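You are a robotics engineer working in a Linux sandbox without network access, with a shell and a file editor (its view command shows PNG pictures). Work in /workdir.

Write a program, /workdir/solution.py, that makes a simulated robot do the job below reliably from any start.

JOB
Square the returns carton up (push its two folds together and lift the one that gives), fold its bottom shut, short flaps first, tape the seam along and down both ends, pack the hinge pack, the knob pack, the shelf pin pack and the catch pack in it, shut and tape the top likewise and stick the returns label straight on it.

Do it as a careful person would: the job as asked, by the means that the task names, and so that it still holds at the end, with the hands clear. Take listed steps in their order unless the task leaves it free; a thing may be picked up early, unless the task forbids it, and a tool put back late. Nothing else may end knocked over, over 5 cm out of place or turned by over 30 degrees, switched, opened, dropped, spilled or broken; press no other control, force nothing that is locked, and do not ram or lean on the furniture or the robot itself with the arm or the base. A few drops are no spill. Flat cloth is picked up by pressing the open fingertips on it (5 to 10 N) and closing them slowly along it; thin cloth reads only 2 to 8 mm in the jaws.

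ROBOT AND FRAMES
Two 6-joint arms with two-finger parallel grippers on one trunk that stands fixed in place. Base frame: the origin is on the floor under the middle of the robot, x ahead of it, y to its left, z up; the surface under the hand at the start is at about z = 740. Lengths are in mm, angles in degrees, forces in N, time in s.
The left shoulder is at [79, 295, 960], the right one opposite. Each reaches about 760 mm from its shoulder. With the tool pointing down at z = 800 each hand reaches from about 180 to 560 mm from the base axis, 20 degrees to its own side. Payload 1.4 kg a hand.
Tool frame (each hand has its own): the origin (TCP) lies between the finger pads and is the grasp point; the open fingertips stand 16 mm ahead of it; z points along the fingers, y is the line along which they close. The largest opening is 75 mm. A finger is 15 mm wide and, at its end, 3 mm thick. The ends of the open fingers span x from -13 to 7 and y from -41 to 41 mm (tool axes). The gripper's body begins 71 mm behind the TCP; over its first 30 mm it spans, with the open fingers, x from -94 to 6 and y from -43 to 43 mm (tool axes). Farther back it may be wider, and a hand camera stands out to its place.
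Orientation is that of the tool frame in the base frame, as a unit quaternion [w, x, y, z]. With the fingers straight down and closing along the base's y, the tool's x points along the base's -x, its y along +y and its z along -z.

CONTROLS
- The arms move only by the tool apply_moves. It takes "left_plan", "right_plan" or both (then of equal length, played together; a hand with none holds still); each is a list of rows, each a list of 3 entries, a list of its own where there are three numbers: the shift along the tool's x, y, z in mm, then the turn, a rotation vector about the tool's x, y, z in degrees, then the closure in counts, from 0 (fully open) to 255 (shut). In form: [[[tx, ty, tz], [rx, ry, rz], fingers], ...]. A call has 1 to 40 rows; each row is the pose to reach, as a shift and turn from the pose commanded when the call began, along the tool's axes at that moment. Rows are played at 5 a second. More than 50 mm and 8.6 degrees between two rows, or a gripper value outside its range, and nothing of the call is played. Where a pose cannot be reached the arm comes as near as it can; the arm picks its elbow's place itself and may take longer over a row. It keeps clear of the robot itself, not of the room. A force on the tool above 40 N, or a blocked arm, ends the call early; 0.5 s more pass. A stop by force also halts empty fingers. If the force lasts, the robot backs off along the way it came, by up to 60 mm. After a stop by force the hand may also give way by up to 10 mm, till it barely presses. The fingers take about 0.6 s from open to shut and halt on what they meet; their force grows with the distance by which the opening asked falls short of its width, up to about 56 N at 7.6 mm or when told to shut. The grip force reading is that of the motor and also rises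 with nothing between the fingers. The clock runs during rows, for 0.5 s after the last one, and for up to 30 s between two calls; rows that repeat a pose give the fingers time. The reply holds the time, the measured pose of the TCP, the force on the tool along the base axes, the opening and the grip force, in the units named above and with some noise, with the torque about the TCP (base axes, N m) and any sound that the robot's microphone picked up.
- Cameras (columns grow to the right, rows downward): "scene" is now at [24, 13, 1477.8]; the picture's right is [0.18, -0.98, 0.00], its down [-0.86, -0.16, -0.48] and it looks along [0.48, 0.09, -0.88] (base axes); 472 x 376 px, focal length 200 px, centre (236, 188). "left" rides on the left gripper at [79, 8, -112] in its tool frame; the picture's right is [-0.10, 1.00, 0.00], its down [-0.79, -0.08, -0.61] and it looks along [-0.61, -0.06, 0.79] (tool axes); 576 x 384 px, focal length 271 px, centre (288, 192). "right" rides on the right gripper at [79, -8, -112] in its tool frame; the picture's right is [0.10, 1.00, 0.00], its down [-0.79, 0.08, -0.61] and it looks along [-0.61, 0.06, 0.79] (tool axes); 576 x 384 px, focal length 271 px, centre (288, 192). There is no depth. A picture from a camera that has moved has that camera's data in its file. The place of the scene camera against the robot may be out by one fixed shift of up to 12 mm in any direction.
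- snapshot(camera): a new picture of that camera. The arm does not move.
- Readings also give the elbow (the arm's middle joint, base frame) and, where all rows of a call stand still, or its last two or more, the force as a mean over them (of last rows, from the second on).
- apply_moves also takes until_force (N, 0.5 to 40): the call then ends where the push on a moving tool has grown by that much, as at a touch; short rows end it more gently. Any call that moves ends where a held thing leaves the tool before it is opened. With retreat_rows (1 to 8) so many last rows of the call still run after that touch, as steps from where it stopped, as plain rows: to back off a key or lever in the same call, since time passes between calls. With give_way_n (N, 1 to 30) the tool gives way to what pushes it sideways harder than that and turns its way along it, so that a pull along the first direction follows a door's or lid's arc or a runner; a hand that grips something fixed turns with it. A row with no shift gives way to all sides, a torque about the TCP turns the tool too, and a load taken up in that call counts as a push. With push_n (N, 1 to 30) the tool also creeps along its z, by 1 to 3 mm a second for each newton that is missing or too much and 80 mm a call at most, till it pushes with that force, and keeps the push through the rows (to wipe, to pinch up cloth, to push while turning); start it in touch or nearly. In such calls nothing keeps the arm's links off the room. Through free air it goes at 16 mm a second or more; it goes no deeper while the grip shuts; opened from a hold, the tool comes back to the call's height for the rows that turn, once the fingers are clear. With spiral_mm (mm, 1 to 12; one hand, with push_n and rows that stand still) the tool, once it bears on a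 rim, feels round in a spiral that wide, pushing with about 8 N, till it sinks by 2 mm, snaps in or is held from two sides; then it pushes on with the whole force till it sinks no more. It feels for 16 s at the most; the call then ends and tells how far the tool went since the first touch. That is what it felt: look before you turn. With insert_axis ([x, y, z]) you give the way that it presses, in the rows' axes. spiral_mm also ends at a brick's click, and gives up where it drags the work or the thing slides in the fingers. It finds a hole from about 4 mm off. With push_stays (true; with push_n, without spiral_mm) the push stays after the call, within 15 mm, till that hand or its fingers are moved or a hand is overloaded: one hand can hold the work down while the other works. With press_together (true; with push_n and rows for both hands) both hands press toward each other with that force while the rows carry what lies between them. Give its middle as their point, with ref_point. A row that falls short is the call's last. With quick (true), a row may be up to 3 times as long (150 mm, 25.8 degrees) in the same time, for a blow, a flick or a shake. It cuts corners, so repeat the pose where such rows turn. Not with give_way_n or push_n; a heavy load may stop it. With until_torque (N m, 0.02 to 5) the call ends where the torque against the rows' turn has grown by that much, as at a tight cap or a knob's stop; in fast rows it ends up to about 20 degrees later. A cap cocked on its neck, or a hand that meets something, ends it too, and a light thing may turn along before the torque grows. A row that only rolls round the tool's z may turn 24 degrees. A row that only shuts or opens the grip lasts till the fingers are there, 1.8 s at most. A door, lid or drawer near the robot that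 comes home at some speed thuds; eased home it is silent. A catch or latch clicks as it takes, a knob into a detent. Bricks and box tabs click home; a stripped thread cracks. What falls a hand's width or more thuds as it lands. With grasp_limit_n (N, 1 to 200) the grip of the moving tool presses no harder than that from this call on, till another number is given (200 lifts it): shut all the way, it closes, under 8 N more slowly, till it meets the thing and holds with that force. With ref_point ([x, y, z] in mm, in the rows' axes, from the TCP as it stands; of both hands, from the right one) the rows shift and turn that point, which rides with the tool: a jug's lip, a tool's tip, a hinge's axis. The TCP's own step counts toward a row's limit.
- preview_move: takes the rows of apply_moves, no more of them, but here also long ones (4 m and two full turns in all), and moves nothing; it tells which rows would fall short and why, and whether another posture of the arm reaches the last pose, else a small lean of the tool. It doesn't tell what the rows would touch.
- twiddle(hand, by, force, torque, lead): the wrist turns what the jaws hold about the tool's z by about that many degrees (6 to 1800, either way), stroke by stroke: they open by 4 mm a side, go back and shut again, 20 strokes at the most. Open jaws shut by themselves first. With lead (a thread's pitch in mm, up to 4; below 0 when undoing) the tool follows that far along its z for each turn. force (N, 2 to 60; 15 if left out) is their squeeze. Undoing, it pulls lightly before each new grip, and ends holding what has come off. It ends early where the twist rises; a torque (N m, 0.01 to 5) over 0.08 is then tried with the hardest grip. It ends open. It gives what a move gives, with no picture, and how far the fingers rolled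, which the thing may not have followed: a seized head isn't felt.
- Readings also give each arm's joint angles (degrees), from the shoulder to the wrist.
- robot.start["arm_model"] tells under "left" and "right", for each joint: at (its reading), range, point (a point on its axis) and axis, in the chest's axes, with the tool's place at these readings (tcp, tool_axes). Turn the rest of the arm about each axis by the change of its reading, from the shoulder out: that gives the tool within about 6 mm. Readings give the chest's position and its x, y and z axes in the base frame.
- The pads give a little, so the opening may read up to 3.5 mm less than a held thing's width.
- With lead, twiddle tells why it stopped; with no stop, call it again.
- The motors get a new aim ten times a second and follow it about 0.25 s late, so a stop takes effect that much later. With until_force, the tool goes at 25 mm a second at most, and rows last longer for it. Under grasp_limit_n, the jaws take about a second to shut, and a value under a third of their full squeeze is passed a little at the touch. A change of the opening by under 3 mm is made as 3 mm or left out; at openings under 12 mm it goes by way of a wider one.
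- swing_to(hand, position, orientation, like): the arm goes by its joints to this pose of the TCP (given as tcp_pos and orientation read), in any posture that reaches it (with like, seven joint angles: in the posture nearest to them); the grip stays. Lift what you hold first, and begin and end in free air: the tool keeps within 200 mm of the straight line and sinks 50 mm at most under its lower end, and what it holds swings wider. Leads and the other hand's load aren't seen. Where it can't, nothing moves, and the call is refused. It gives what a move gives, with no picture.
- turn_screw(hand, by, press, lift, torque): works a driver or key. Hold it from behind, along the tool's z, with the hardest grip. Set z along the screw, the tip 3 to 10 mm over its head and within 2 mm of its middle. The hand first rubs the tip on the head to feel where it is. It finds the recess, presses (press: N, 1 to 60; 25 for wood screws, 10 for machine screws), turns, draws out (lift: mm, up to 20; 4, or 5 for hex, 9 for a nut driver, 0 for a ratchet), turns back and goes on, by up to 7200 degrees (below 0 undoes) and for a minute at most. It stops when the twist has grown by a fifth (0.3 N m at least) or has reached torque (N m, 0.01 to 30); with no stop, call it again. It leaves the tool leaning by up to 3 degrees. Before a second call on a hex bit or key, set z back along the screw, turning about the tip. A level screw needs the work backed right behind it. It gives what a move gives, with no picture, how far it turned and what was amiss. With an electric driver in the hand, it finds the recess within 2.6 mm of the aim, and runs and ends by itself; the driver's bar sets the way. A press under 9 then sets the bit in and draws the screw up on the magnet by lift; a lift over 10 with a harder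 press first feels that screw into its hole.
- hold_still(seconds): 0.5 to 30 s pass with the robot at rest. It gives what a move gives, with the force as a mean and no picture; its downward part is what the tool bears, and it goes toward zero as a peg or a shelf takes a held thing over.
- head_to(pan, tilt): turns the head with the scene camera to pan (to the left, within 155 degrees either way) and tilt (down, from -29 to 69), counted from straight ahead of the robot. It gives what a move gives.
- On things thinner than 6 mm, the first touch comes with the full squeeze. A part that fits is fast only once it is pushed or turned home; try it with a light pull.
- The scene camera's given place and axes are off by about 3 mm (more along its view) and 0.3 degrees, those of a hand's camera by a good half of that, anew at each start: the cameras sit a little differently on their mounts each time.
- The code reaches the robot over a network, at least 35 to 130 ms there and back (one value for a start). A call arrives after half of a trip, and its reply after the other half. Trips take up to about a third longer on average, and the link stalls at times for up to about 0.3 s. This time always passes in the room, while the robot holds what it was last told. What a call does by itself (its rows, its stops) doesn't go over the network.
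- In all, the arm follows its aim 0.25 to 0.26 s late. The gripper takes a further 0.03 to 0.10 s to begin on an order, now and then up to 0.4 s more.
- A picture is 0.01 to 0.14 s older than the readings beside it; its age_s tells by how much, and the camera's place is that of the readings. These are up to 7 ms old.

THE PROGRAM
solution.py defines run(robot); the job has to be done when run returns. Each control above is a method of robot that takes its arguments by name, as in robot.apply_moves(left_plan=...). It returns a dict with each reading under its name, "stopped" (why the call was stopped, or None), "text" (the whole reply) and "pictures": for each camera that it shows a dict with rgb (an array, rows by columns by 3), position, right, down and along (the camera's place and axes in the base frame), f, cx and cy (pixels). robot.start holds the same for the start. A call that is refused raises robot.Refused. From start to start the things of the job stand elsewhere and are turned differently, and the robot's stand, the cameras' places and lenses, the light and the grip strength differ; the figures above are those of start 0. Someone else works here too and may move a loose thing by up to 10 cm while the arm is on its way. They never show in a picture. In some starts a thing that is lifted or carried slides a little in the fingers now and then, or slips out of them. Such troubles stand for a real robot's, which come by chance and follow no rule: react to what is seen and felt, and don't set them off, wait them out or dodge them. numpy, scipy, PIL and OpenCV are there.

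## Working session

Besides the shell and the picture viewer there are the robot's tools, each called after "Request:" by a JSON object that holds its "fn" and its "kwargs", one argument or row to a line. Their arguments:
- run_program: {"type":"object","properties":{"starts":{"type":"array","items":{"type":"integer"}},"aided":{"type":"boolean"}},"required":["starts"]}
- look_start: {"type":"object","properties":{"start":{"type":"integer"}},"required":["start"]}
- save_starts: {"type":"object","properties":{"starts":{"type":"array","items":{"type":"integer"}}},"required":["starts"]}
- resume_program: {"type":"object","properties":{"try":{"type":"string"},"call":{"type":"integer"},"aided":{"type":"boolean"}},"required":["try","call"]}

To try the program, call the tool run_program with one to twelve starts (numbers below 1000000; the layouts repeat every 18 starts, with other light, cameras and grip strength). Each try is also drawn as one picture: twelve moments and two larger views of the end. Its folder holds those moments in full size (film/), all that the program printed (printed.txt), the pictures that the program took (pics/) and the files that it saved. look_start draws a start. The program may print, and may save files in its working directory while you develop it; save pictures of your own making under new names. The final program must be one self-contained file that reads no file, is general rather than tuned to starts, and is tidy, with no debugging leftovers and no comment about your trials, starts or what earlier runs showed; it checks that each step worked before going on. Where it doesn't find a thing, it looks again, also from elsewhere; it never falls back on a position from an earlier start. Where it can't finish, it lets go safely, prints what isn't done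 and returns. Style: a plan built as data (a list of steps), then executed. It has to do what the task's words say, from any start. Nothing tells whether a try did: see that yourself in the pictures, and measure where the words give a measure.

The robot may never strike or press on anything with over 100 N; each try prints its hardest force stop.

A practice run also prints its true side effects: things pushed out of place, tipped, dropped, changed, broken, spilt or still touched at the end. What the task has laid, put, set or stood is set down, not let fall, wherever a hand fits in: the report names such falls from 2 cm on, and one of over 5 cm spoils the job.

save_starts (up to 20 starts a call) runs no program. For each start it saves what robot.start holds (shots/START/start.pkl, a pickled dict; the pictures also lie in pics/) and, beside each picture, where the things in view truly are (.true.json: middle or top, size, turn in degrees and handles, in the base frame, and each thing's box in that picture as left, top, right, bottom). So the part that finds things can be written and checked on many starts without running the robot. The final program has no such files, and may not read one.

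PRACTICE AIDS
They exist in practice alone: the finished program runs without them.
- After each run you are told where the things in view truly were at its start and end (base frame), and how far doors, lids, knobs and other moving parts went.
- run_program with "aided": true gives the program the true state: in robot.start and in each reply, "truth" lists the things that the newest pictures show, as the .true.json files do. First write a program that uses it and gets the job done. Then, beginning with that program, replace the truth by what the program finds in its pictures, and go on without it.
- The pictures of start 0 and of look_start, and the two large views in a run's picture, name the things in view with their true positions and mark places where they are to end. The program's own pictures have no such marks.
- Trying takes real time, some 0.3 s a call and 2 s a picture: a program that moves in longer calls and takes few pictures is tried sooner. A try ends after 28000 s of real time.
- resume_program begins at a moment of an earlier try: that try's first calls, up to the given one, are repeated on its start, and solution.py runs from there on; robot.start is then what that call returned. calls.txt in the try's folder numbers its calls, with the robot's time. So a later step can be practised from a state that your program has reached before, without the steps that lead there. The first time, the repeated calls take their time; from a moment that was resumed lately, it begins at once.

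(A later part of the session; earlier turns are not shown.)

```bash
cd /workdir; cat src/f_see.py src/g_fit.py
```

```text
from e_plan import *


# ---------------------------------------------------------------- pictures

DIRECTIONS = 12
OPPONENTS = np.float32([[0.33, 1.2, 0], [0.33, -1.2, 1], [0.33, 0, -1]])


def shades(rgb):
    return np.log(np.float32(rgb) + 12) @ OPPONENTS


def nudged(pose, change):
    """The pose after a shift and a turn along its own axes."""
    return pose @ Pose(change[:3], from_rotvec(change[3:]))


class Picture:
    """A picture, where its camera truly was, and in which of its pixels the robot may hide the subject."""

    def __init__(self, shot, camera, rig, subject):
        self.rgb, self.camera, self.f = shot["rgb"], camera, shot["f"]
        self.centre = vec(shot["cx"], shot["cy"]) - 0.5
        told = np.column_stack([shot["right"], shot["down"], shot["along"]])
        self.told = Pose(shot["position"], Rotation.from_matrix(told).as_matrix())
        self.hand = dict(zip(HANDS, rig.hands)).get(camera)
        if self.hand:
            self.q = self.hand.posture() - self.hand.offset
            self.mount = self.hand.nominal.forward(self.hand.q).inv() @ self.told
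        self.pose = nudged(self.hand.pose() @ self.mount if self.hand else self.told, rig.lenses[camera])
        self.tint = rig.tints[camera]
        self.clear = np.ones(self.rgb.shape[:2], np.uint8)
        self.hide(TRUNK[0].balls(60), 5)
        for hand in rig.hands:
            between_pads = hand is self.hand and subject is not None and subject is hand.thing
            for balls in hand.arm.parts(hand.posture(), hand.gap)[2 * between_pads:]:
                self.hide(balls, 3 if hand is self.hand else 10)

    def project(self, points):
        seen = (points - self.pose.p) @ self.pose.R
        return self.centre + self.f * seen[..., :2] / np.maximum(seen[..., 2:], 1e-3)

    def hide(self, balls, margin):
        ring = self.pose.R @ rot(Z, np.arange(0, 360, 45)) @ X
        points = (balls[:, None, :3] + ring * (1.1 * balls[:, None, 3:] + margin)).reshape(-1, 3)
        points = points[(points - self.pose.p) @ self.pose.R[:, 2] > 12]
        if len(points):
            cv2.fillConvexPoly(self.clear, cv2.convexHull(self.project(points).astype(np.int32)), 0)

    def read(self, image, pixels, smooth=cv2.INTER_LINEAR):
        """The image's values at the pixels, and zero beyond its edges."""
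        flat = np.clip(pixels, -9, 9999).astype(np.float32).reshape(-1, 2)
        rows = np.resize(flat, (len(flat) // 1000 + 1, 1000, 2))
        values = cv2.remap(image, rows, None, smooth).reshape(rows.size // 2, -1)[:len(flat)]
        return values.reshape(pixels.shape[:-1] + image.shape[2:])

    def shows(self, pixels):
        return self.read(self.clear, pixels, cv2.INTER_NEAREST) > 0

    def colours(self, points):
        """Brightness, redness and yellowness at the points, counted from the table's, and which points are shown."""
        pixels = self.project(points)
        return shades(self.read(self.rgb, pixels)) - self.tint, self.shows(pixels)

    def halved(self):
        small = copy.copy(self)
        vars(small).pop("edges", None), vars(small).pop("wide_edges", None)
        small.rgb, small.clear = cv2.pyrDown(self.rgb), self.clear[::2, ::2].copy()
        small.f, small.centre = self.f / 2, self.centre / 2
        return small

    def coarse(self, point, size):
        """The picture shrunk till a pixel covers about that size at the point."""
        return self.halved.coarse(point, size) if 1.5 * norm(point - self.pose.p) < size * self.f else self

    def edges(self):
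        """Thin lines along the picture's edges: one image for each direction, one below the other."""
        colours = np.sqrt(np.float32(self.rgb) + 20) @ OPPONENTS
        across, along = np.mgrid[-5:6, -5:6][::-1]
        lines = []
        for angle in np.arange(DIRECTIONS) * 180 / DIRECTIONS:
            u, v = across * cosd(angle) + along * sind(angle), along * cosd(angle) - across * sind(angle)
            bell = np.exp(-u * u / 1.3 - v * v / 8)
            step = cv2.transform(cv2.filter2D(colours, -1, u * bell / (u * u * bell).sum()) ** 2, np.ones((1, 3)))
            step = np.log1p(step / (3 * np.median(step[::5, ::5]) + 1e-3))
            ridge = np.exp(-u * u / 8 - v * v / 1.3)
            lines.append(np.clip((step - cv2.filter2D(step, -1, ridge / ridge.sum())) * 250, 0, 255).astype(np.uint8))
        return np.vstack(lines)

    def wide_edges(self):
        """The same lines widened, counted from their mean, and zero where the robot is."""
        wide = cv2.GaussianBlur(cv2.dilate(self.edges, np.ones((2, 2))), (0, 0), 0.8).reshape(DIRECTIONS, *self.clear.shape)
        return ((wide - np.float32(wide.mean())) * self.clear / 2).astype(np.int16)


# ---------------------------------------------------------------- finding the arms' and cameras' errors

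CELL, PATCH = 1.5, 44
MAP = np.stack(np.meshgrid(np.arange(130, 790, CELL), np.arange(-800, 560, CELL), TABLE, indexing="ij"), -1)[:, :, 0]


def blurred(image, sigma, mask):
    return cv2.GaussianBlur(image * mask, (0, 0), sigma) / (cv2.GaussianBlur(mask, (0, 0), sigma) + 1e-4)


def grain(picture):
    """A map of the table's faint grain as the picture shows it; zero where it shows something else."""
    pixels = picture.project(MAP)
    shade = picture.read(np.log(picture.rgb.mean(axis=2, dtype=np.float32) + 10), pixels, cv2.INTER_CUBIC)
    steep = norm(MAP - picture.pose.p) < 2.6 * (picture.pose.p[2] - TABLE)
    mask = cv2.erode(np.float32(picture.shows(pixels) & steep), np.ones((5, 5)))
    for _ in range(2):
        detail = (blurred(shade, 0.8, mask) - blurred(shade, 4, mask)) * mask
        mask = mask * cv2.erode(np.float32(np.abs(detail) < 0.07), np.ones((7, 7)))
    return detail * mask / np.sqrt(blurred(detail ** 2, 8, mask) + 2e-5)


def matches(first, second, reach):
    """Patches of one map that are found in the other: both places, and how sharply each direction is fixed."""
    both = cv2.blur(np.float32(first != 0), (PATCH, PATCH)) * cv2.blur(np.float32(second != 0), (PATCH, PATCH))
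    edge = PATCH // 2 + reach
    for row, column in np.argwhere(both[edge:-edge:24, edge:-edge:24] > 0.4) * 24 + edge:
        patch = first[row - PATCH // 2:row + PATCH // 2, column - PATCH // 2:column + PATCH // 2]
        fit = cv2.matchTemplate(second[row - edge:row + edge, column - edge:column + edge], patch, cv2.TM_CCORR)
        fit /= PATCH ** 2
        a, b = np.unravel_index(fit.argmax(), fit.shape)
        if fit[a, b] < 0.25 or not (0 < a < 2 * reach and 0 < b < 2 * reach):
            continue
        top = fit[a - 1:a + 2, b - 1:b + 2]
        skew = (top[0, 2] + top[2, 0] - top[0, 0] - top[2, 2]) / 4
        bend = np.array([[top[:, 1] @ (-1, 2, -1), skew], [skew, top[1] @ (-1, 2, -1)]])
        if np.linalg.eigvalsh(bend)[0] > 1e-3:
            shift = np.linalg.solve(bend, vec(top[2, 1] - top[0, 1], top[1, 2] - top[1, 0]) / 2) + (a, b) - reach
            yield MAP[row, column], MAP[row, column] + CELL * vec(*shift, 0), np.linalg.cholesky(bend)


def calibrate(rig, pictures, covers):
    """Finds the errors of the trunk, arms and cameras with which the pictures agree on the table's bare grain."""
    bare = clearance(dots(MAP)[..., None, :], covers) > 32
    bases = [hand.arm.base for hand in rig.hands]
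    lens, base, joints = [1.5] * 3 + [0.17] * 3, [4, 2, 1] + [0.2] * 3, [1, 1, 1, 1.5, 1.5, 2]
    spread = np.array([[0, 0, 1, 0.1, 0.2, 0.8], [7] * 3 + [0.35] * 3] + [lens, base, joints] * 2
                      + [[0.05, 0.08, 0.06, 0.12, 0.12, 0.15]] * len(pictures))

    def poses(x):
        """Sets the errors in the rig, and returns where the cameras were by them."""
        trunk, rig.lenses["scene"], *errors = x.reshape(-1, 6) * spread
        for k, hand in enumerate(rig.hands):
            rig.lenses[hand.name], shift, hand.offset = errors[3 * k:3 * k + 3]
            hand.arm.base = nudged(Pose(960 * Z), trunk) @ nudged(bases[k] - 960 * Z, shift)
        return [nudged(p.hand.arm.forward(p.q + p.hand.offset + play) @ p.mount if p.hand else p.told,
                       rig.lenses[p.camera]) for p, play in zip(pictures, errors[6:])]

    def misfit(x):
        found = poses(x)
        seen = Pose([pose.p for pose in found], [pose.R for pose in found])[pairs]
        ways = spin(seen.R, rays)
        spots = seen.p[..., :2] + ways[..., :2] / ways[..., 2:] * (TABLE - seen.p[..., 2:])
        return ((spots[:, :1] - spots[:, 1:]) @ sharpness).ravel() * 5

    x = np.zeros(spread.size)
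    for reach, scales in ((28, (30, 15, 8, 4, 3)), (12, (6, 3, 2)), (5, (2, 1.5, 1))):
        maps = [grain(picture) * bare for picture in pictures]
        pairs, rays, sharpness = map(np.array, zip(*[
            ((i, j), (pictures[i].pose.inv() @ a, pictures[j].pose.inv() @ b), sharp)
            for i, j in itertools.combinations(range(len(maps)), 2) for a, b, sharp in matches(maps[i], maps[j], reach)]))
        start, before = x, misfit(x)
        slope = np.column_stack([misfit(x + 0.01 * step) - before for step in np.eye(len(x))]) / 0.01
        for scale in np.repeat(scales, 4):
            off = norm((before + slope @ (x - start)).reshape(-1, 2))
            weighted = slope.T * np.repeat(0.3 / (1 + (off / scale) ** 2) ** 2, 2)
            x = np.linalg.solve(weighted @ slope + np.eye(len(x)), weighted @ (slope @ start - before))
        for picture, pose in zip(pictures, poses(x)):
            picture.pose = pose
    for hand in rig.hands:
        hand.aim.pose = hand.pose()
from f_see import *


# ---------------------------------------------------------------- fitting shapes to pictures

@functools.cache
def prism(half, sides):
    """A block's faces (normals, distances), and points on its edges with the edges' directions and faces."""
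    turns = np.arange(sides) * 360 / sides
    normals = np.vstack([rot(Z, turns) @ X, Z, -Z])
    corners = rot(Z, turns + 180 / sides) @ X / cosd(180 / sides) * half
    up = Z * half[2]
    edges = [(corners[k] - up, corners[k] + up, k, (k + 1) % sides) for k in range(sides)]
    edges += [(corners[k - 1] + end * up, corners[k] + end * up, k, face)
              for k in range(sides) for end, face in ((1, sides), (-1, sides + 1))]
    marks = [(a + (b - a) * (k + 0.5) / count, unit(b - a), faces) for a, b, *faces in edges
             for count in [round(norm(b - a) / 9)] for k in range(count)]
    reach = (np.vstack([corners + up, corners - up]) @ normals.T).max(axis=0)
    return normals, reach, *map(np.array, zip(*marks))


def hidden(points, eye, block):
    """Whether the block lies between the eye and each point."""
    normals, reach = prism(tuple(block.half), block.sides)[:2]
    back = block.pose.inv()
    start, end = normals @ (back @ eye) - reach + 0.4, (back @ points) @ normals.T - reach + 0.4
    cut = start / (start - end + 1e-9)
    return np.where(start > end, cut, 0).max(axis=1) < np.where(start > end, 1, np.minimum(cut, 1)).min(axis=1)


def outline(blocks, picture, screens=()):
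    """Points on the blocks' edges that the picture can show, the edges' directions, and each point's block."""
    found = []
    for k, block in enumerate(blocks):
        normals, reach, points, ways, faces = prism(tuple(block.half), block.sides)
        facing = (normals @ (block.pose.inv() @ picture.pose.p) > reach)[faces]
        sharp = (normals[faces[:, 0]] * normals[faces[:, 1]]).sum(axis=1) < 0.5
        keep = (facing.sum(axis=1) == 1) | facing.all(axis=1) & sharp
        found.append((block.pose @ points[keep], ways[keep] @ block.pose.R.T, np.full(keep.sum(), k)))
    points, ways, owners = map(np.concatenate, zip(*found))
    keep = (points - picture.pose.p) @ picture.pose.R[:, 2] > 30
    for block in [*blocks, *screens]:
        keep[keep] = ~hidden(points[keep], picture.pose.p, block)
    points, ways = points[keep], ways[keep]
    along = picture.project(points + ways) - picture.project(points)
    return points, unit(along[:, ::-1] * (1, -1) + 1e-9), owners[keep]


def layers(across):
    """Which of a picture's edge images holds the edges that are square to each direction."""
    return np.round(heading(across) * DIRECTIONS / 180).astype(int) % DIRECTIONS


def search(blocks, picture, shifts, screens):
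    """How much better than chance the picture shows the blocks' edges after each of the shifts along y and x."""
    points, across, _ = outline(blocks, picture, screens)
    every = slice(None, None, 1 + len(points) // 150)
    lens = np.array([picture.f * X, picture.f * Y, Z]) + np.outer((*picture.centre, 0), Z)
    step, total = shifts[1] - shifts[0], np.zeros((len(shifts),) * 2, np.float32)
    for point, layer in zip(points[every], layers(across[every])):
        mapping = lens @ picture.pose.R.T @ np.column_stack([X * step, Y * step, point + shifts[0] * (X + Y) - picture.pose.p])
        total += cv2.warpPerspective(picture.wide_edges[layer], mapping, total.shape, flags=cv2.WARP_INVERSE_MAP)
    return total / (127 * (len(points[every]) + 10))


def refine(shape, spread, pictures, screens=(), widths=(5, 3, 1.5)):
    """Finds the numbers x, which are zero to within spread, with which the blocks shape(x) lie on the pictures' edges.

    Returns them, the share of the edges that is seen where it should be, and how well each number is fixed."""
    spread = np.array(spread, float)
    x, offsets = 0 * spread, np.linspace(-3, 3, 37)
    for width in widths:
        blocks = shape(x)
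        moves = [[b.pose @ a.pose.inv() for a, b in zip(blocks, shape(x + 0.1 * step))] for step in np.eye(len(x))]
        moves = Pose([[move.p for move in row] for row in moves], [[move.R for move in row] for row in moves])
        slopes, strengths = [], []
        for picture in pictures:
            picture = picture.coarse(blocks[0].pose.p, width / 2)
            points, across, owners = outline(blocks, picture, screens)
            pixels = picture.project(points)
            size = np.hypot(0.6, width * picture.f / norm(points - picture.pose.p))[:, None]
            probes = pixels[:, None] + across[:, None] * (size * offsets)[..., None]
            shown = picture.shows(probes)
            strength = picture.read(picture.edges, probes + np.outer(layers(across), (0, len(picture.rgb)))[:, None])
            slope = ((picture.project(moves[:, owners] @ points) - pixels) * across).sum(axis=-1).T / 0.1
            slopes.append((slope / size)[shown[:, 12:25].all(axis=1)])
            strengths.append(((strength / 255) ** 2 * shown * size)[shown[:, 12:25].all(axis=1)])
        slopes, strengths = np.vstack(slopes), np.vstack(strengths)
        change = 0 * x
        for _ in range(12):
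            votes = strengths * np.exp(-0.5 * (offsets - (slopes @ change)[:, None]) ** 2)
            votes /= votes.sum(axis=1, keepdims=True) + 1
            firmness = 0.3 * slopes.T * votes.sum(axis=1) @ slopes + np.diag(spread ** -2.0)
            change = np.linalg.solve(firmness, 0.3 * slopes.T @ votes @ offsets - x / spread ** 2)
        x = x + change
    return x, votes.sum() / (len(votes) + 5), np.sqrt(np.diag(np.linalg.inv(firmness)))


def support(block, pictures, screens):
    """How much better than chance the pictures show the block's edges."""
    total, count = 0.0, 30
    for picture in pictures:
        picture = picture.coarse(block.pose.p, 3)
        points, across, _ = outline([block], picture, screens)
        pixels = picture.project(points)
        columns, rows = np.round(pixels[picture.shows(pixels)]).astype(int).T
        total += picture.wide_edges[layers(across[picture.shows(pixels)]), rows, columns].sum()
        count += len(rows)
    return total / (127 * count)


def likeness(picture, points, colour):
    """How nearly the picture shows the colour at each point, and which points it shows."""
    found, shown = picture.colours(points)
    return np.exp(-(((found - colour) / (0.7, 0.16, 0.16)) ** 2).sum(axis=-1)) * shown, shown


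def peaks(score, count):
    """The rows and columns of the highest summits."""
    summits = np.where(score == ndimage.maximum_filter(score, 11), score, -np.inf)
    return np.unravel_index(np.argsort(-summits, axis=None)[:count], score.shape)


def spots_of(thing, pictures, table, others, count):
    """The places on the table, clear of the other blocks, that show most of the thing's colour."""
    places = MAP[::4, ::4] + Z * ((thing.pose @ thing.mark)[2] - TABLE)
    found, shown = np.sum([likeness(picture, places, thing.colour) for picture in pictures], axis=0)
    free = (clearance(dots(places)[..., None, :], others) > 10) & (table.gaps(dots(MAP[::4, ::4])) < 1)
    score = cv2.GaussianBlur(found / (shown + 0.5) * free, (0, 0), min(12, norm(thing.parts[0].half) / 16)) * free
    return places[peaks(score, count)]


def best_views(thing, pictures, count):
    points = np.vstack([block.balls(50)[:, :3] for block in thing.looks()])
    return sorted(pictures, key=lambda p: -p.shows(p.project(points)).mean() ** 2 * np.sqrt(
        p.f / max(300, norm(p.pose.p - thing.pose.p))))[:count]


def fit(thing, pictures, screens):
    """The thing moved onto the edges near it, and how surely the pictures show it there."""
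    x, share, _ = refine(lambda x: thing.changed(x).looks(), thing.spread, pictures, screens)
    thing = thing.changed(x)
    if thing.colour:
        points = thing.balls(12)[:, :3]
        found, shown = np.sum([likeness(picture, points, thing.colour) for picture in pictures], axis=(0, 2))
        share *= min(1, 0.3 + found / (shown + 1) / 0.04)
    return thing, share


def likeliest(options):
    """Of fits (thing, share), the first one unless another is clearly better."""
    best = max(options, key=lambda option: option[1])
    return best if best[1] > options[0][1] + 0.04 else options[0]


def hunt(thing, pictures, screens, spot, reach, views=3):
    """Looks for the thing with its mark within reach of the spot."""
    size = max(norm(block.pose.p - thing.pose @ thing.mark) + norm(block.half) for block in thing.looks())
    step, turn = 3.0 if size < 150 else 5.0, thing.turn
    shifts, mark, options = np.arange(-reach, reach + 1, step), vec(*spot[:2], (thing.pose @ thing.mark)[2]), []
    chosen = [picture.coarse(mark, step) for picture in
              best_views(thing.at(placed(thing.mark, mark, thing.pose.R)), pictures, views)]
    for angle in np.linspace(-turn, turn, 1 + 2 * math.ceil(math.radians(turn) * size / (2.5 * step))):
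        twin = thing.at(placed(thing.mark, mark, rot(Z, angle) @ thing.pose.R))
        score = sum(search(twin.looks(), picture, shifts, screens) for picture in chosen)
        options += [(score[row, column], twin.at(twin.pose + (shifts[column], shifts[row], 0)))
                    for row, column in zip(*peaks(score, 3))]
    tried = []
    for _, twin in sorted(options, key=lambda option: -option[0]):
        if len(tried) < 4 and all(max(twin.pose.distance(other.pose)) > 15 for other in tried):
            tried.append(twin)
    return max((fit(twin, best_views(twin, pictures, 2 * views), screens) for twin in tried), key=lambda option: option[1])
```

```bash
cd /workdir; cat src/h_look.py src/j_run.py
```

```text
from g_fit import *


# ---------------------------------------------------------------- looking

# Postures from which the hands' cameras see the table in overlapping views, with all joints well apart.
VIEWS = {"left": [(57, 29, 93, 76, 126, 49), (-7, -35, 135, 50, 63, 75), (-7, -32, 146, 46, 55, 90),
                  (38, 39, 102, -21, 42, 96), (40, 49, 55, 70, 40, -2), (50, 46, 63, 70, 110, -85),
                  (52, 7, 135, -21, 99, -103)],
         "right": [(38, 35, 75, 48, 44, 33), (-50, 6, 148, 22, 20, 102), (-84, -2, 137, 21, 45, 107),
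                   (15, 27, 97, 77, 137, 39), (78, -35, 145, 74, 150, -40), (42, 15, 116, 23, 75, -105),
                   (-8, 4, 111, 63, 80, -23)]}
CLEARLY = 0.68
CAMERA, SIGHT = vec(79, 0, -113), unit((-0.3, 0, 0.95))

PACKS = {"hinge pack": ((85, 52, 40), (-0.6, -0.41, -0.52)), "knob pack": ((70, 50, 38), (-0.6, -0.55, 0)),
         "shelf pin pack": ((80, 45, 30), (-0.6, 0.6, -0.16)), "catch pack": ((65, 50, 35), (-0.5, 0.39, 0.27))}


class Unseen(Thing):
    """The space that the hands keep out of while the things on the table are not known."""
    parts = [box((450, 0, 780), (600, 1800, 76)), box((630, -150, 873), (200, 700, 280)),
             box((400, 450, 1100), (1200, 100, 900))]


class Eyes(Bench):
    """Finds the things and keeps track of them."""

    def __init__(self, robot):
        super().__init__(robot)
        self.table, self.leaflet = Table("table", Pose(Z * TABLE)), Leaflet("leaflet", level(0, 0, TABLE + 133, -90))
        self.carton, self.feeder = Carton("carton"), Feeder("label feeder", Pose(Z * (TABLE + 37)))
        self.gun = Gun("tape gun", Pose(Z * (TABLE + 29)))
        self.packs = {name: Pack(name, *looks) for name, looks in PACKS.items()}

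    def picture(self, camera, subject=None):
        return Picture(self.robot.snapshot(camera=camera)["pictures"][camera], camera, self, subject)

    def pictures_of(self, thing):
        """New pictures from the scene camera and from each hand's camera that has the thing in view."""
        rays = [hand.pose().inv() @ thing.balls(60)[:, :3] - CAMERA for hand in self.hands]
        return [self.picture("scene")] + [self.picture(hand.name, thing) for hand, ray in zip(self.hands, rays)
                                          if np.mean((unit(ray) @ SIGHT > 0.8) & (norm(ray) < 520)) > 0.15]

    def screens(self, thing):
        return [block for other in self.things if other not in (thing, self.table) for block in other.looks()]

    def aside(self, *hands):
        """Takes the hands high up, out of the scene camera's view."""
        for hand in hands or self.hands:
            pose = hand.arm.forward(vec(0, -30, 75, 60, 90, 0))
            if max(hand.aim.pose.distance(pose)) > 5:
                self.travel(hand, pose, rest=0)

    def tour(self):
        """Pictures of the whole table from the hands' cameras, and last from the scene camera."""
        pictures, unseen = [], Unseen("unseen", Pose())
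        self.things.append(unseen)
        self.aside(self.right)
        for hand in self.hands:
            for view in VIEWS[hand.name]:
                pose = hand.arm.forward(vec(*view))
                if clearance(hand.outline(pose, 75), self.blocks()) > 4:
                    self.travel(hand, pose, None if hand.thing else 75)
                    pictures.append(self.picture(hand.name))
            self.aside(hand)
        self.things.remove(unseen)
        return pictures + [self.picture("scene")]

    def peek(self, target, toward=-Z, distances=(250, 300, 350), hands=None):
        """A picture of the target from a hand's camera that looks about in the given direction."""
        rays = ATTITUDES @ SIGHT
        off = np.degrees(np.arccos(np.clip(rays @ unit(toward), -1, 1)))
        index, distance = grid(np.flatnonzero(off < 45), distances)
        index = index.astype(int)
        poses = placed(CAMERA, target - rays[index] * distance[:, None], ATTITUDES[index])
        stage = Stage(poses, off[index] ** 2 / 40 + (distance - distances[0]) / 20, self.blocks(), 75, leeway=-15)
        hand, (pose,) = self.plan_grip([stage], "look", hands)
        self.aside(self.other(hand))
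        self.travel(hand, pose, None if hand.thing else 75)
        return self.picture(hand.name)

    def spots(self, thing, pictures):
        return spots_of(thing, pictures, self.table.looks()[0], self.screens(thing), 3)

    def find(self, thing, pictures, variants):
        """Searches the whole table for the thing. True if the pictures surely show it."""
        others, options = self.screens(thing), []
        for twin in variants:
            if not thing.colour:
                found, _ = hunt(twin, pictures[-1:], others, (500, -180), 300)
                options.append(fit(found, best_views(found, pictures, 6), others))
                continue
            for spot in self.spots(twin, pictures):
                options.append(hunt(twin, pictures, others, spot, 20 + 0.6 * norm(twin.parts[0].half)))
                if options[-1][1] > CLEARLY + 0.08:
                    break
        return self.accept(thing, *likeliest(options), pictures)

    def accept(self, thing, found, share, pictures):
        if share > thing.sure:
            vars(thing).update(vars(found))
        return share > thing.sure

    def survey(self):
        self.robot.head_to(pan=-10, tilt=62)
        self.things = []
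        pictures = self.tour()
        for camera, tint in self.tints.items():
            seen = [picture.colours(MAP[40:300:6, 120:780:6]) for picture in pictures if picture.camera == camera]
            tint += np.median(np.vstack([colours[shown] for colours, shown in seen]), axis=0)
        self.find(self.carton, pictures[-1:], [self.carton])
        calibrate(self, pictures, self.carton.blocks())
        for thing in (self.table, self.carton, self.leaflet, self.feeder, self.gun, *self.packs.values()):
            if not self.find(thing, pictures, [thing]):
                self.seek(thing, pictures)
            self.things.append(thing)
        self.carton.turn = 60

    def glance(self, thing):
        """Corrects the thing's pose from new pictures, with the hands where they are. True if it is seen."""
        pictures = self.pictures_of(thing)
        return self.accept(thing, *fit(thing, pictures, self.screens(thing)), pictures)

    def follows(self, thing):
        """Whether the scene camera sees the thing about so, whichever way it is tilted."""
        x, share, _ = refine(lambda x: thing.at(nudged(thing.pose, x)).looks(), (6, 6, 6, 4, 3, 3), [self.picture("scene")],
                             self.screens(self.carton), (8, 5, 3, 1.5))
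        self.watch(f"follows {share:.2f} {np.round(x)}")
        return share > 0.5

    def look(self, thing):
        """Finds the thing anew: at its place, near it, and at last from elsewhere. Returns how it has moved."""
        before, pictures, screens = thing.pose, self.pictures_of(thing), self.screens(thing)
        options = [fit(thing, pictures, screens)]
        if options[0][1] < CLEARLY:
            options += [hunt(twin, pictures, screens, twin.pose @ twin.mark, 125) for twin in thing.variants()]
        if not self.accept(thing, *likeliest(options), pictures):
            self.seek(thing)
            raise Moved(f"the {thing.name} had to be looked for")
        return thing.pose @ before.inv()

    def seek(self, thing, pictures=()):
        """Looks for the thing with the hands out of the way, then closely at likely spots, and at last all over."""
        self.aside()
        pictures = [*pictures, self.picture("scene")]
        if self.find(thing, pictures, thing.variants()):
            return
        for spot in self.spots(thing, pictures) if thing.colour and self.leaflet in self.things else ():
            with contextlib.suppress(Failure):
                pictures.insert(0, self.peek(spot))
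                if self.find(thing, pictures, thing.variants()):
                    return
        if not self.find(thing, self.tour(), thing.variants()):
            raise Failure(f"the {thing.name} is not to be seen")

    def look_at_flaps(self):
        """Finds the carton and its upper flaps, however far these are from where they should be."""
        carton, angles = self.carton, np.arange(-24, 93, 4)
        self.look(carton)
        if carton.taped:
            return
        pictures, screens = self.pictures_of(carton), self.screens(carton)
        covered = max(carton.angles[1, Carton.LONG, side] for side in (1, -1)) > 20
        for key in itertools.product([1], (Carton.SHORT, Carton.LONG)[int(covered):], (1, -1)):
            others = carton.blocks(key) + screens
            score = np.array([support(carton.leaf(key, angle), pictures, others) for angle in angles])
            if score.max() > max(0.33, score[np.abs(angles - carton.angles[key]) < 7].max(initial=0) + 0.15):
                carton.angles[key] = float(angles[score.argmax()])

    def sees_inside(self, pack):
        """Whether a look into the open carton shows the pack's colour."""
        x, y = grid(range(-104, 105, 3), range(-76, 77, 3))
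        points = self.carton.pose @ np.column_stack([x, y, np.full(len(x), -10)])
        found, _ = likeness(self.peek(points.mean(axis=0), -Z, (300, 330, 360), [self.right]), points, pack.colour)
        return (found > 0.3).sum() > 10

    def bare_of_tape(self):
        """The parts of the carton's upper seam and end walls on which no tape is seen."""
        carton, across = self.carton, np.outer((-9, -3, 3, 9, -58, -46, 46, 58), Y)

        def covered(picture, stations):
            colours, shown = picture.colours(carton.pose @ (stations[:, None] + across))
            redder = colours[:, :4, 1].mean(axis=1) - colours[:, 4:, 1].mean(axis=1)
            return (redder > 0.06) & shown.all(axis=1)

        bare = []
        for name, stations, out, hand in (("seam", line((-100, 0, 55), (100, 0, 55), 11), Z, self.left),
                                          ("left end", line((-114, 0, 42), (-114, 0, 22), 3), -X, self.left),
                                          ("right end", line((114, 0, 42), (114, 0, 22), 3), X, self.right)):
            seen = covered(self.picture("scene"), stations) if out is Z else np.zeros(len(stations), bool)
            for steep in (0.8, 0.4):
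                if not seen.all():
                    seen |= covered(self.peek(carton.pose @ stations.mean(axis=0), -carton.pose.R @ (out + Z * steep),
                                              (200, 250, 300), [hand]), stations)
            bare += [name] * int((~seen).sum() > 1)
        return bare

    def confirm(self, thing, *poses):
        """The poses, which were planned for the thing, adjusted to where it is now."""
        before, parts = thing.pose, thing.parts
        change = self.look(thing)
        shift, turn = before.distance(thing.pose)
        if shift > 12 or turn > 8 or thing.parts is not parts:
            raise Moved(f"the {thing.name} has moved")
        return [change @ pose for pose in poses]

    def check_grip(self, hand):
        """Finds how the held thing sits in the jaws. Returns by how many mm and degrees it has slipped."""
        thing, tool, before = hand.thing, hand.pose(), hand.grip
        pictures, screens = self.pictures_of(thing), self.screens(thing)
        options = []
        for along, out, pitch in [(0, 0, 0), *itertools.product((-12, 0, 12), (0, 12), (-16, 0, 16))]:
            def held(x):
                return thing.at(nudged(tool, x + (along, 0, out, 0, pitch, 0)) @ before.inv())

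            x, share, _ = refine(lambda x: held(x).looks(), (8, 3, 8, 2, 8, 3), pictures, screens, (8, 5, 3, 1.5))
            options.append((share, held(x), np.hypot(*held(x).pose.distance(thing.pose))))
            if share > 0.75:
                break
        share, found, _ = max(options, key=lambda option: option[0] - option[2] / 300)
        if self.accept(thing, found, share, pictures):
            hand.hold(thing, thing.pose.inv() @ tool)
        return before.distance(hand.grip)
from i_steps import *


# ---------------------------------------------------------------- the plan and its execution

# Each step: what it does, and its actions. An action skips what is done already and checks its own result.
PLAN = [
    ("find the things", [("survey",)]),
    ("lay the tape gun ready", [("park_gun",)]),
    ("square the carton up", [("make_room",), ("slide",), ("square",)]),
    ("stand it bottom up", [("stand_up",)]),
    ("fold the bottom shut", [("shift", 134), ("tip_short",), ("fold_short", 142),
                              ("fold_long", 1), ("fold_long", -1), ("crease_long",)]),
    ("tape the bottom", [("shift", 134), ("tape",)]),
    ("turn the carton over", [("turn_over",)]),
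    *[(f"pack the {name}", [("stow", name)]) for name in SLOTS],
    ("fold the top shut", [("shift", 55), ("tip_short",), ("fold_short", 134),
                           ("fold_long", 1), ("fold_long", -1), ("crease_long",)]),
    ("tape the top", [("shift", 55), ("tape",)]),
    ("stick the label on", [("take_label",), ("stick_label",), ("inspect_label",)]),
    ("put the tape gun back", [("return_gun",)]),
]
ATTEMPTS = 6


class Worker(Job):
    """Carries out steps, and starts a step afresh when something has gone wrong in it."""

    def __init__(self, robot):
        super().__init__(robot)
        self.lost = []

    def withdraw(self, hand):
        """Takes the push off, opens empty fingers a little, and backs off the way that has most room."""
        now = hand.pose()
        gap = hand.aim.gap if hand.thing else min(75, hand.gap + 16)
        self.go(hand, Way(now, gap), rest=2)
        ways = unit(np.array([Z, Z - now.R[:, 2], -now.R[:, 2]]))
        stages = [Stage(now + ways * far, 0, self.blocks(*self.lost), gap, leeway=15) for far in (20, 40, 60)]
        cost = sum(rate(hand, [stage]) for stage in stages)
        if hand.arm.inverse(now + ways[cost.argmin()] * 60)[1] > 3:
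            self.go(hand, now + ways[cost.argmin()] * 60, step=15, rest=1)

    def free_hands(self):
        """Notes what has been dropped, takes the hands off the work, and sets down what they still hold."""
        for hand in self.hands:
            if not hand.thing:
                hand.let_go()
            elif abs(hand.gap + 2 - hand.thing.width) > 8:
                self.lost.append(hand.thing)
                hand.let_go()
        for hand in self.hands:
            self.withdraw(hand)
        for hand in self.hands:
            if hand.thing in self.things:
                self.put(hand, hand.thing.rest)
        self.aside()

    def recover(self):
        self.free_hands()
        if self.carton in self.things:
            self.look(self.carton)
            if self.carton.pose.R[2, 2] > 0.9:
                self.look_at_flaps()
        while self.lost:
            thing = self.lost[-1]
            if isinstance(thing, Pack) and self.carton.pose.R[2, 2] > 0.9 and self.sees_inside(thing):
                self.things.remove(thing)
            elif thing in self.things:
                self.seek(thing)
            self.lost.pop()

    def act(self, action, *details):
        getattr(self, action)(*details)
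        self.carton.guesses = []

    def carry_out(self, words, actions):
        for attempt in range(ATTEMPTS):
            try:
                if attempt:
                    self.recover()
                for action in actions:
                    self.act(*action)
                return True
            except (Failure, self.robot.Refused) as trouble:
                print(f"{words}: {trouble}")
        return False

    def work(self, plan):
        """Returns the steps that are not done."""
        left = list(plan)
        while left and self.carry_out(*left[0]):
            left.pop(0)
        self.carry_out("take the hands away", [("free_hands" if left else "aside",)])
        return left


def run(robot):
    left = Worker(robot).work(PLAN)
    print("Not done: " + "; ".join(words for words, _ in left) if left else "The job is done.")
```

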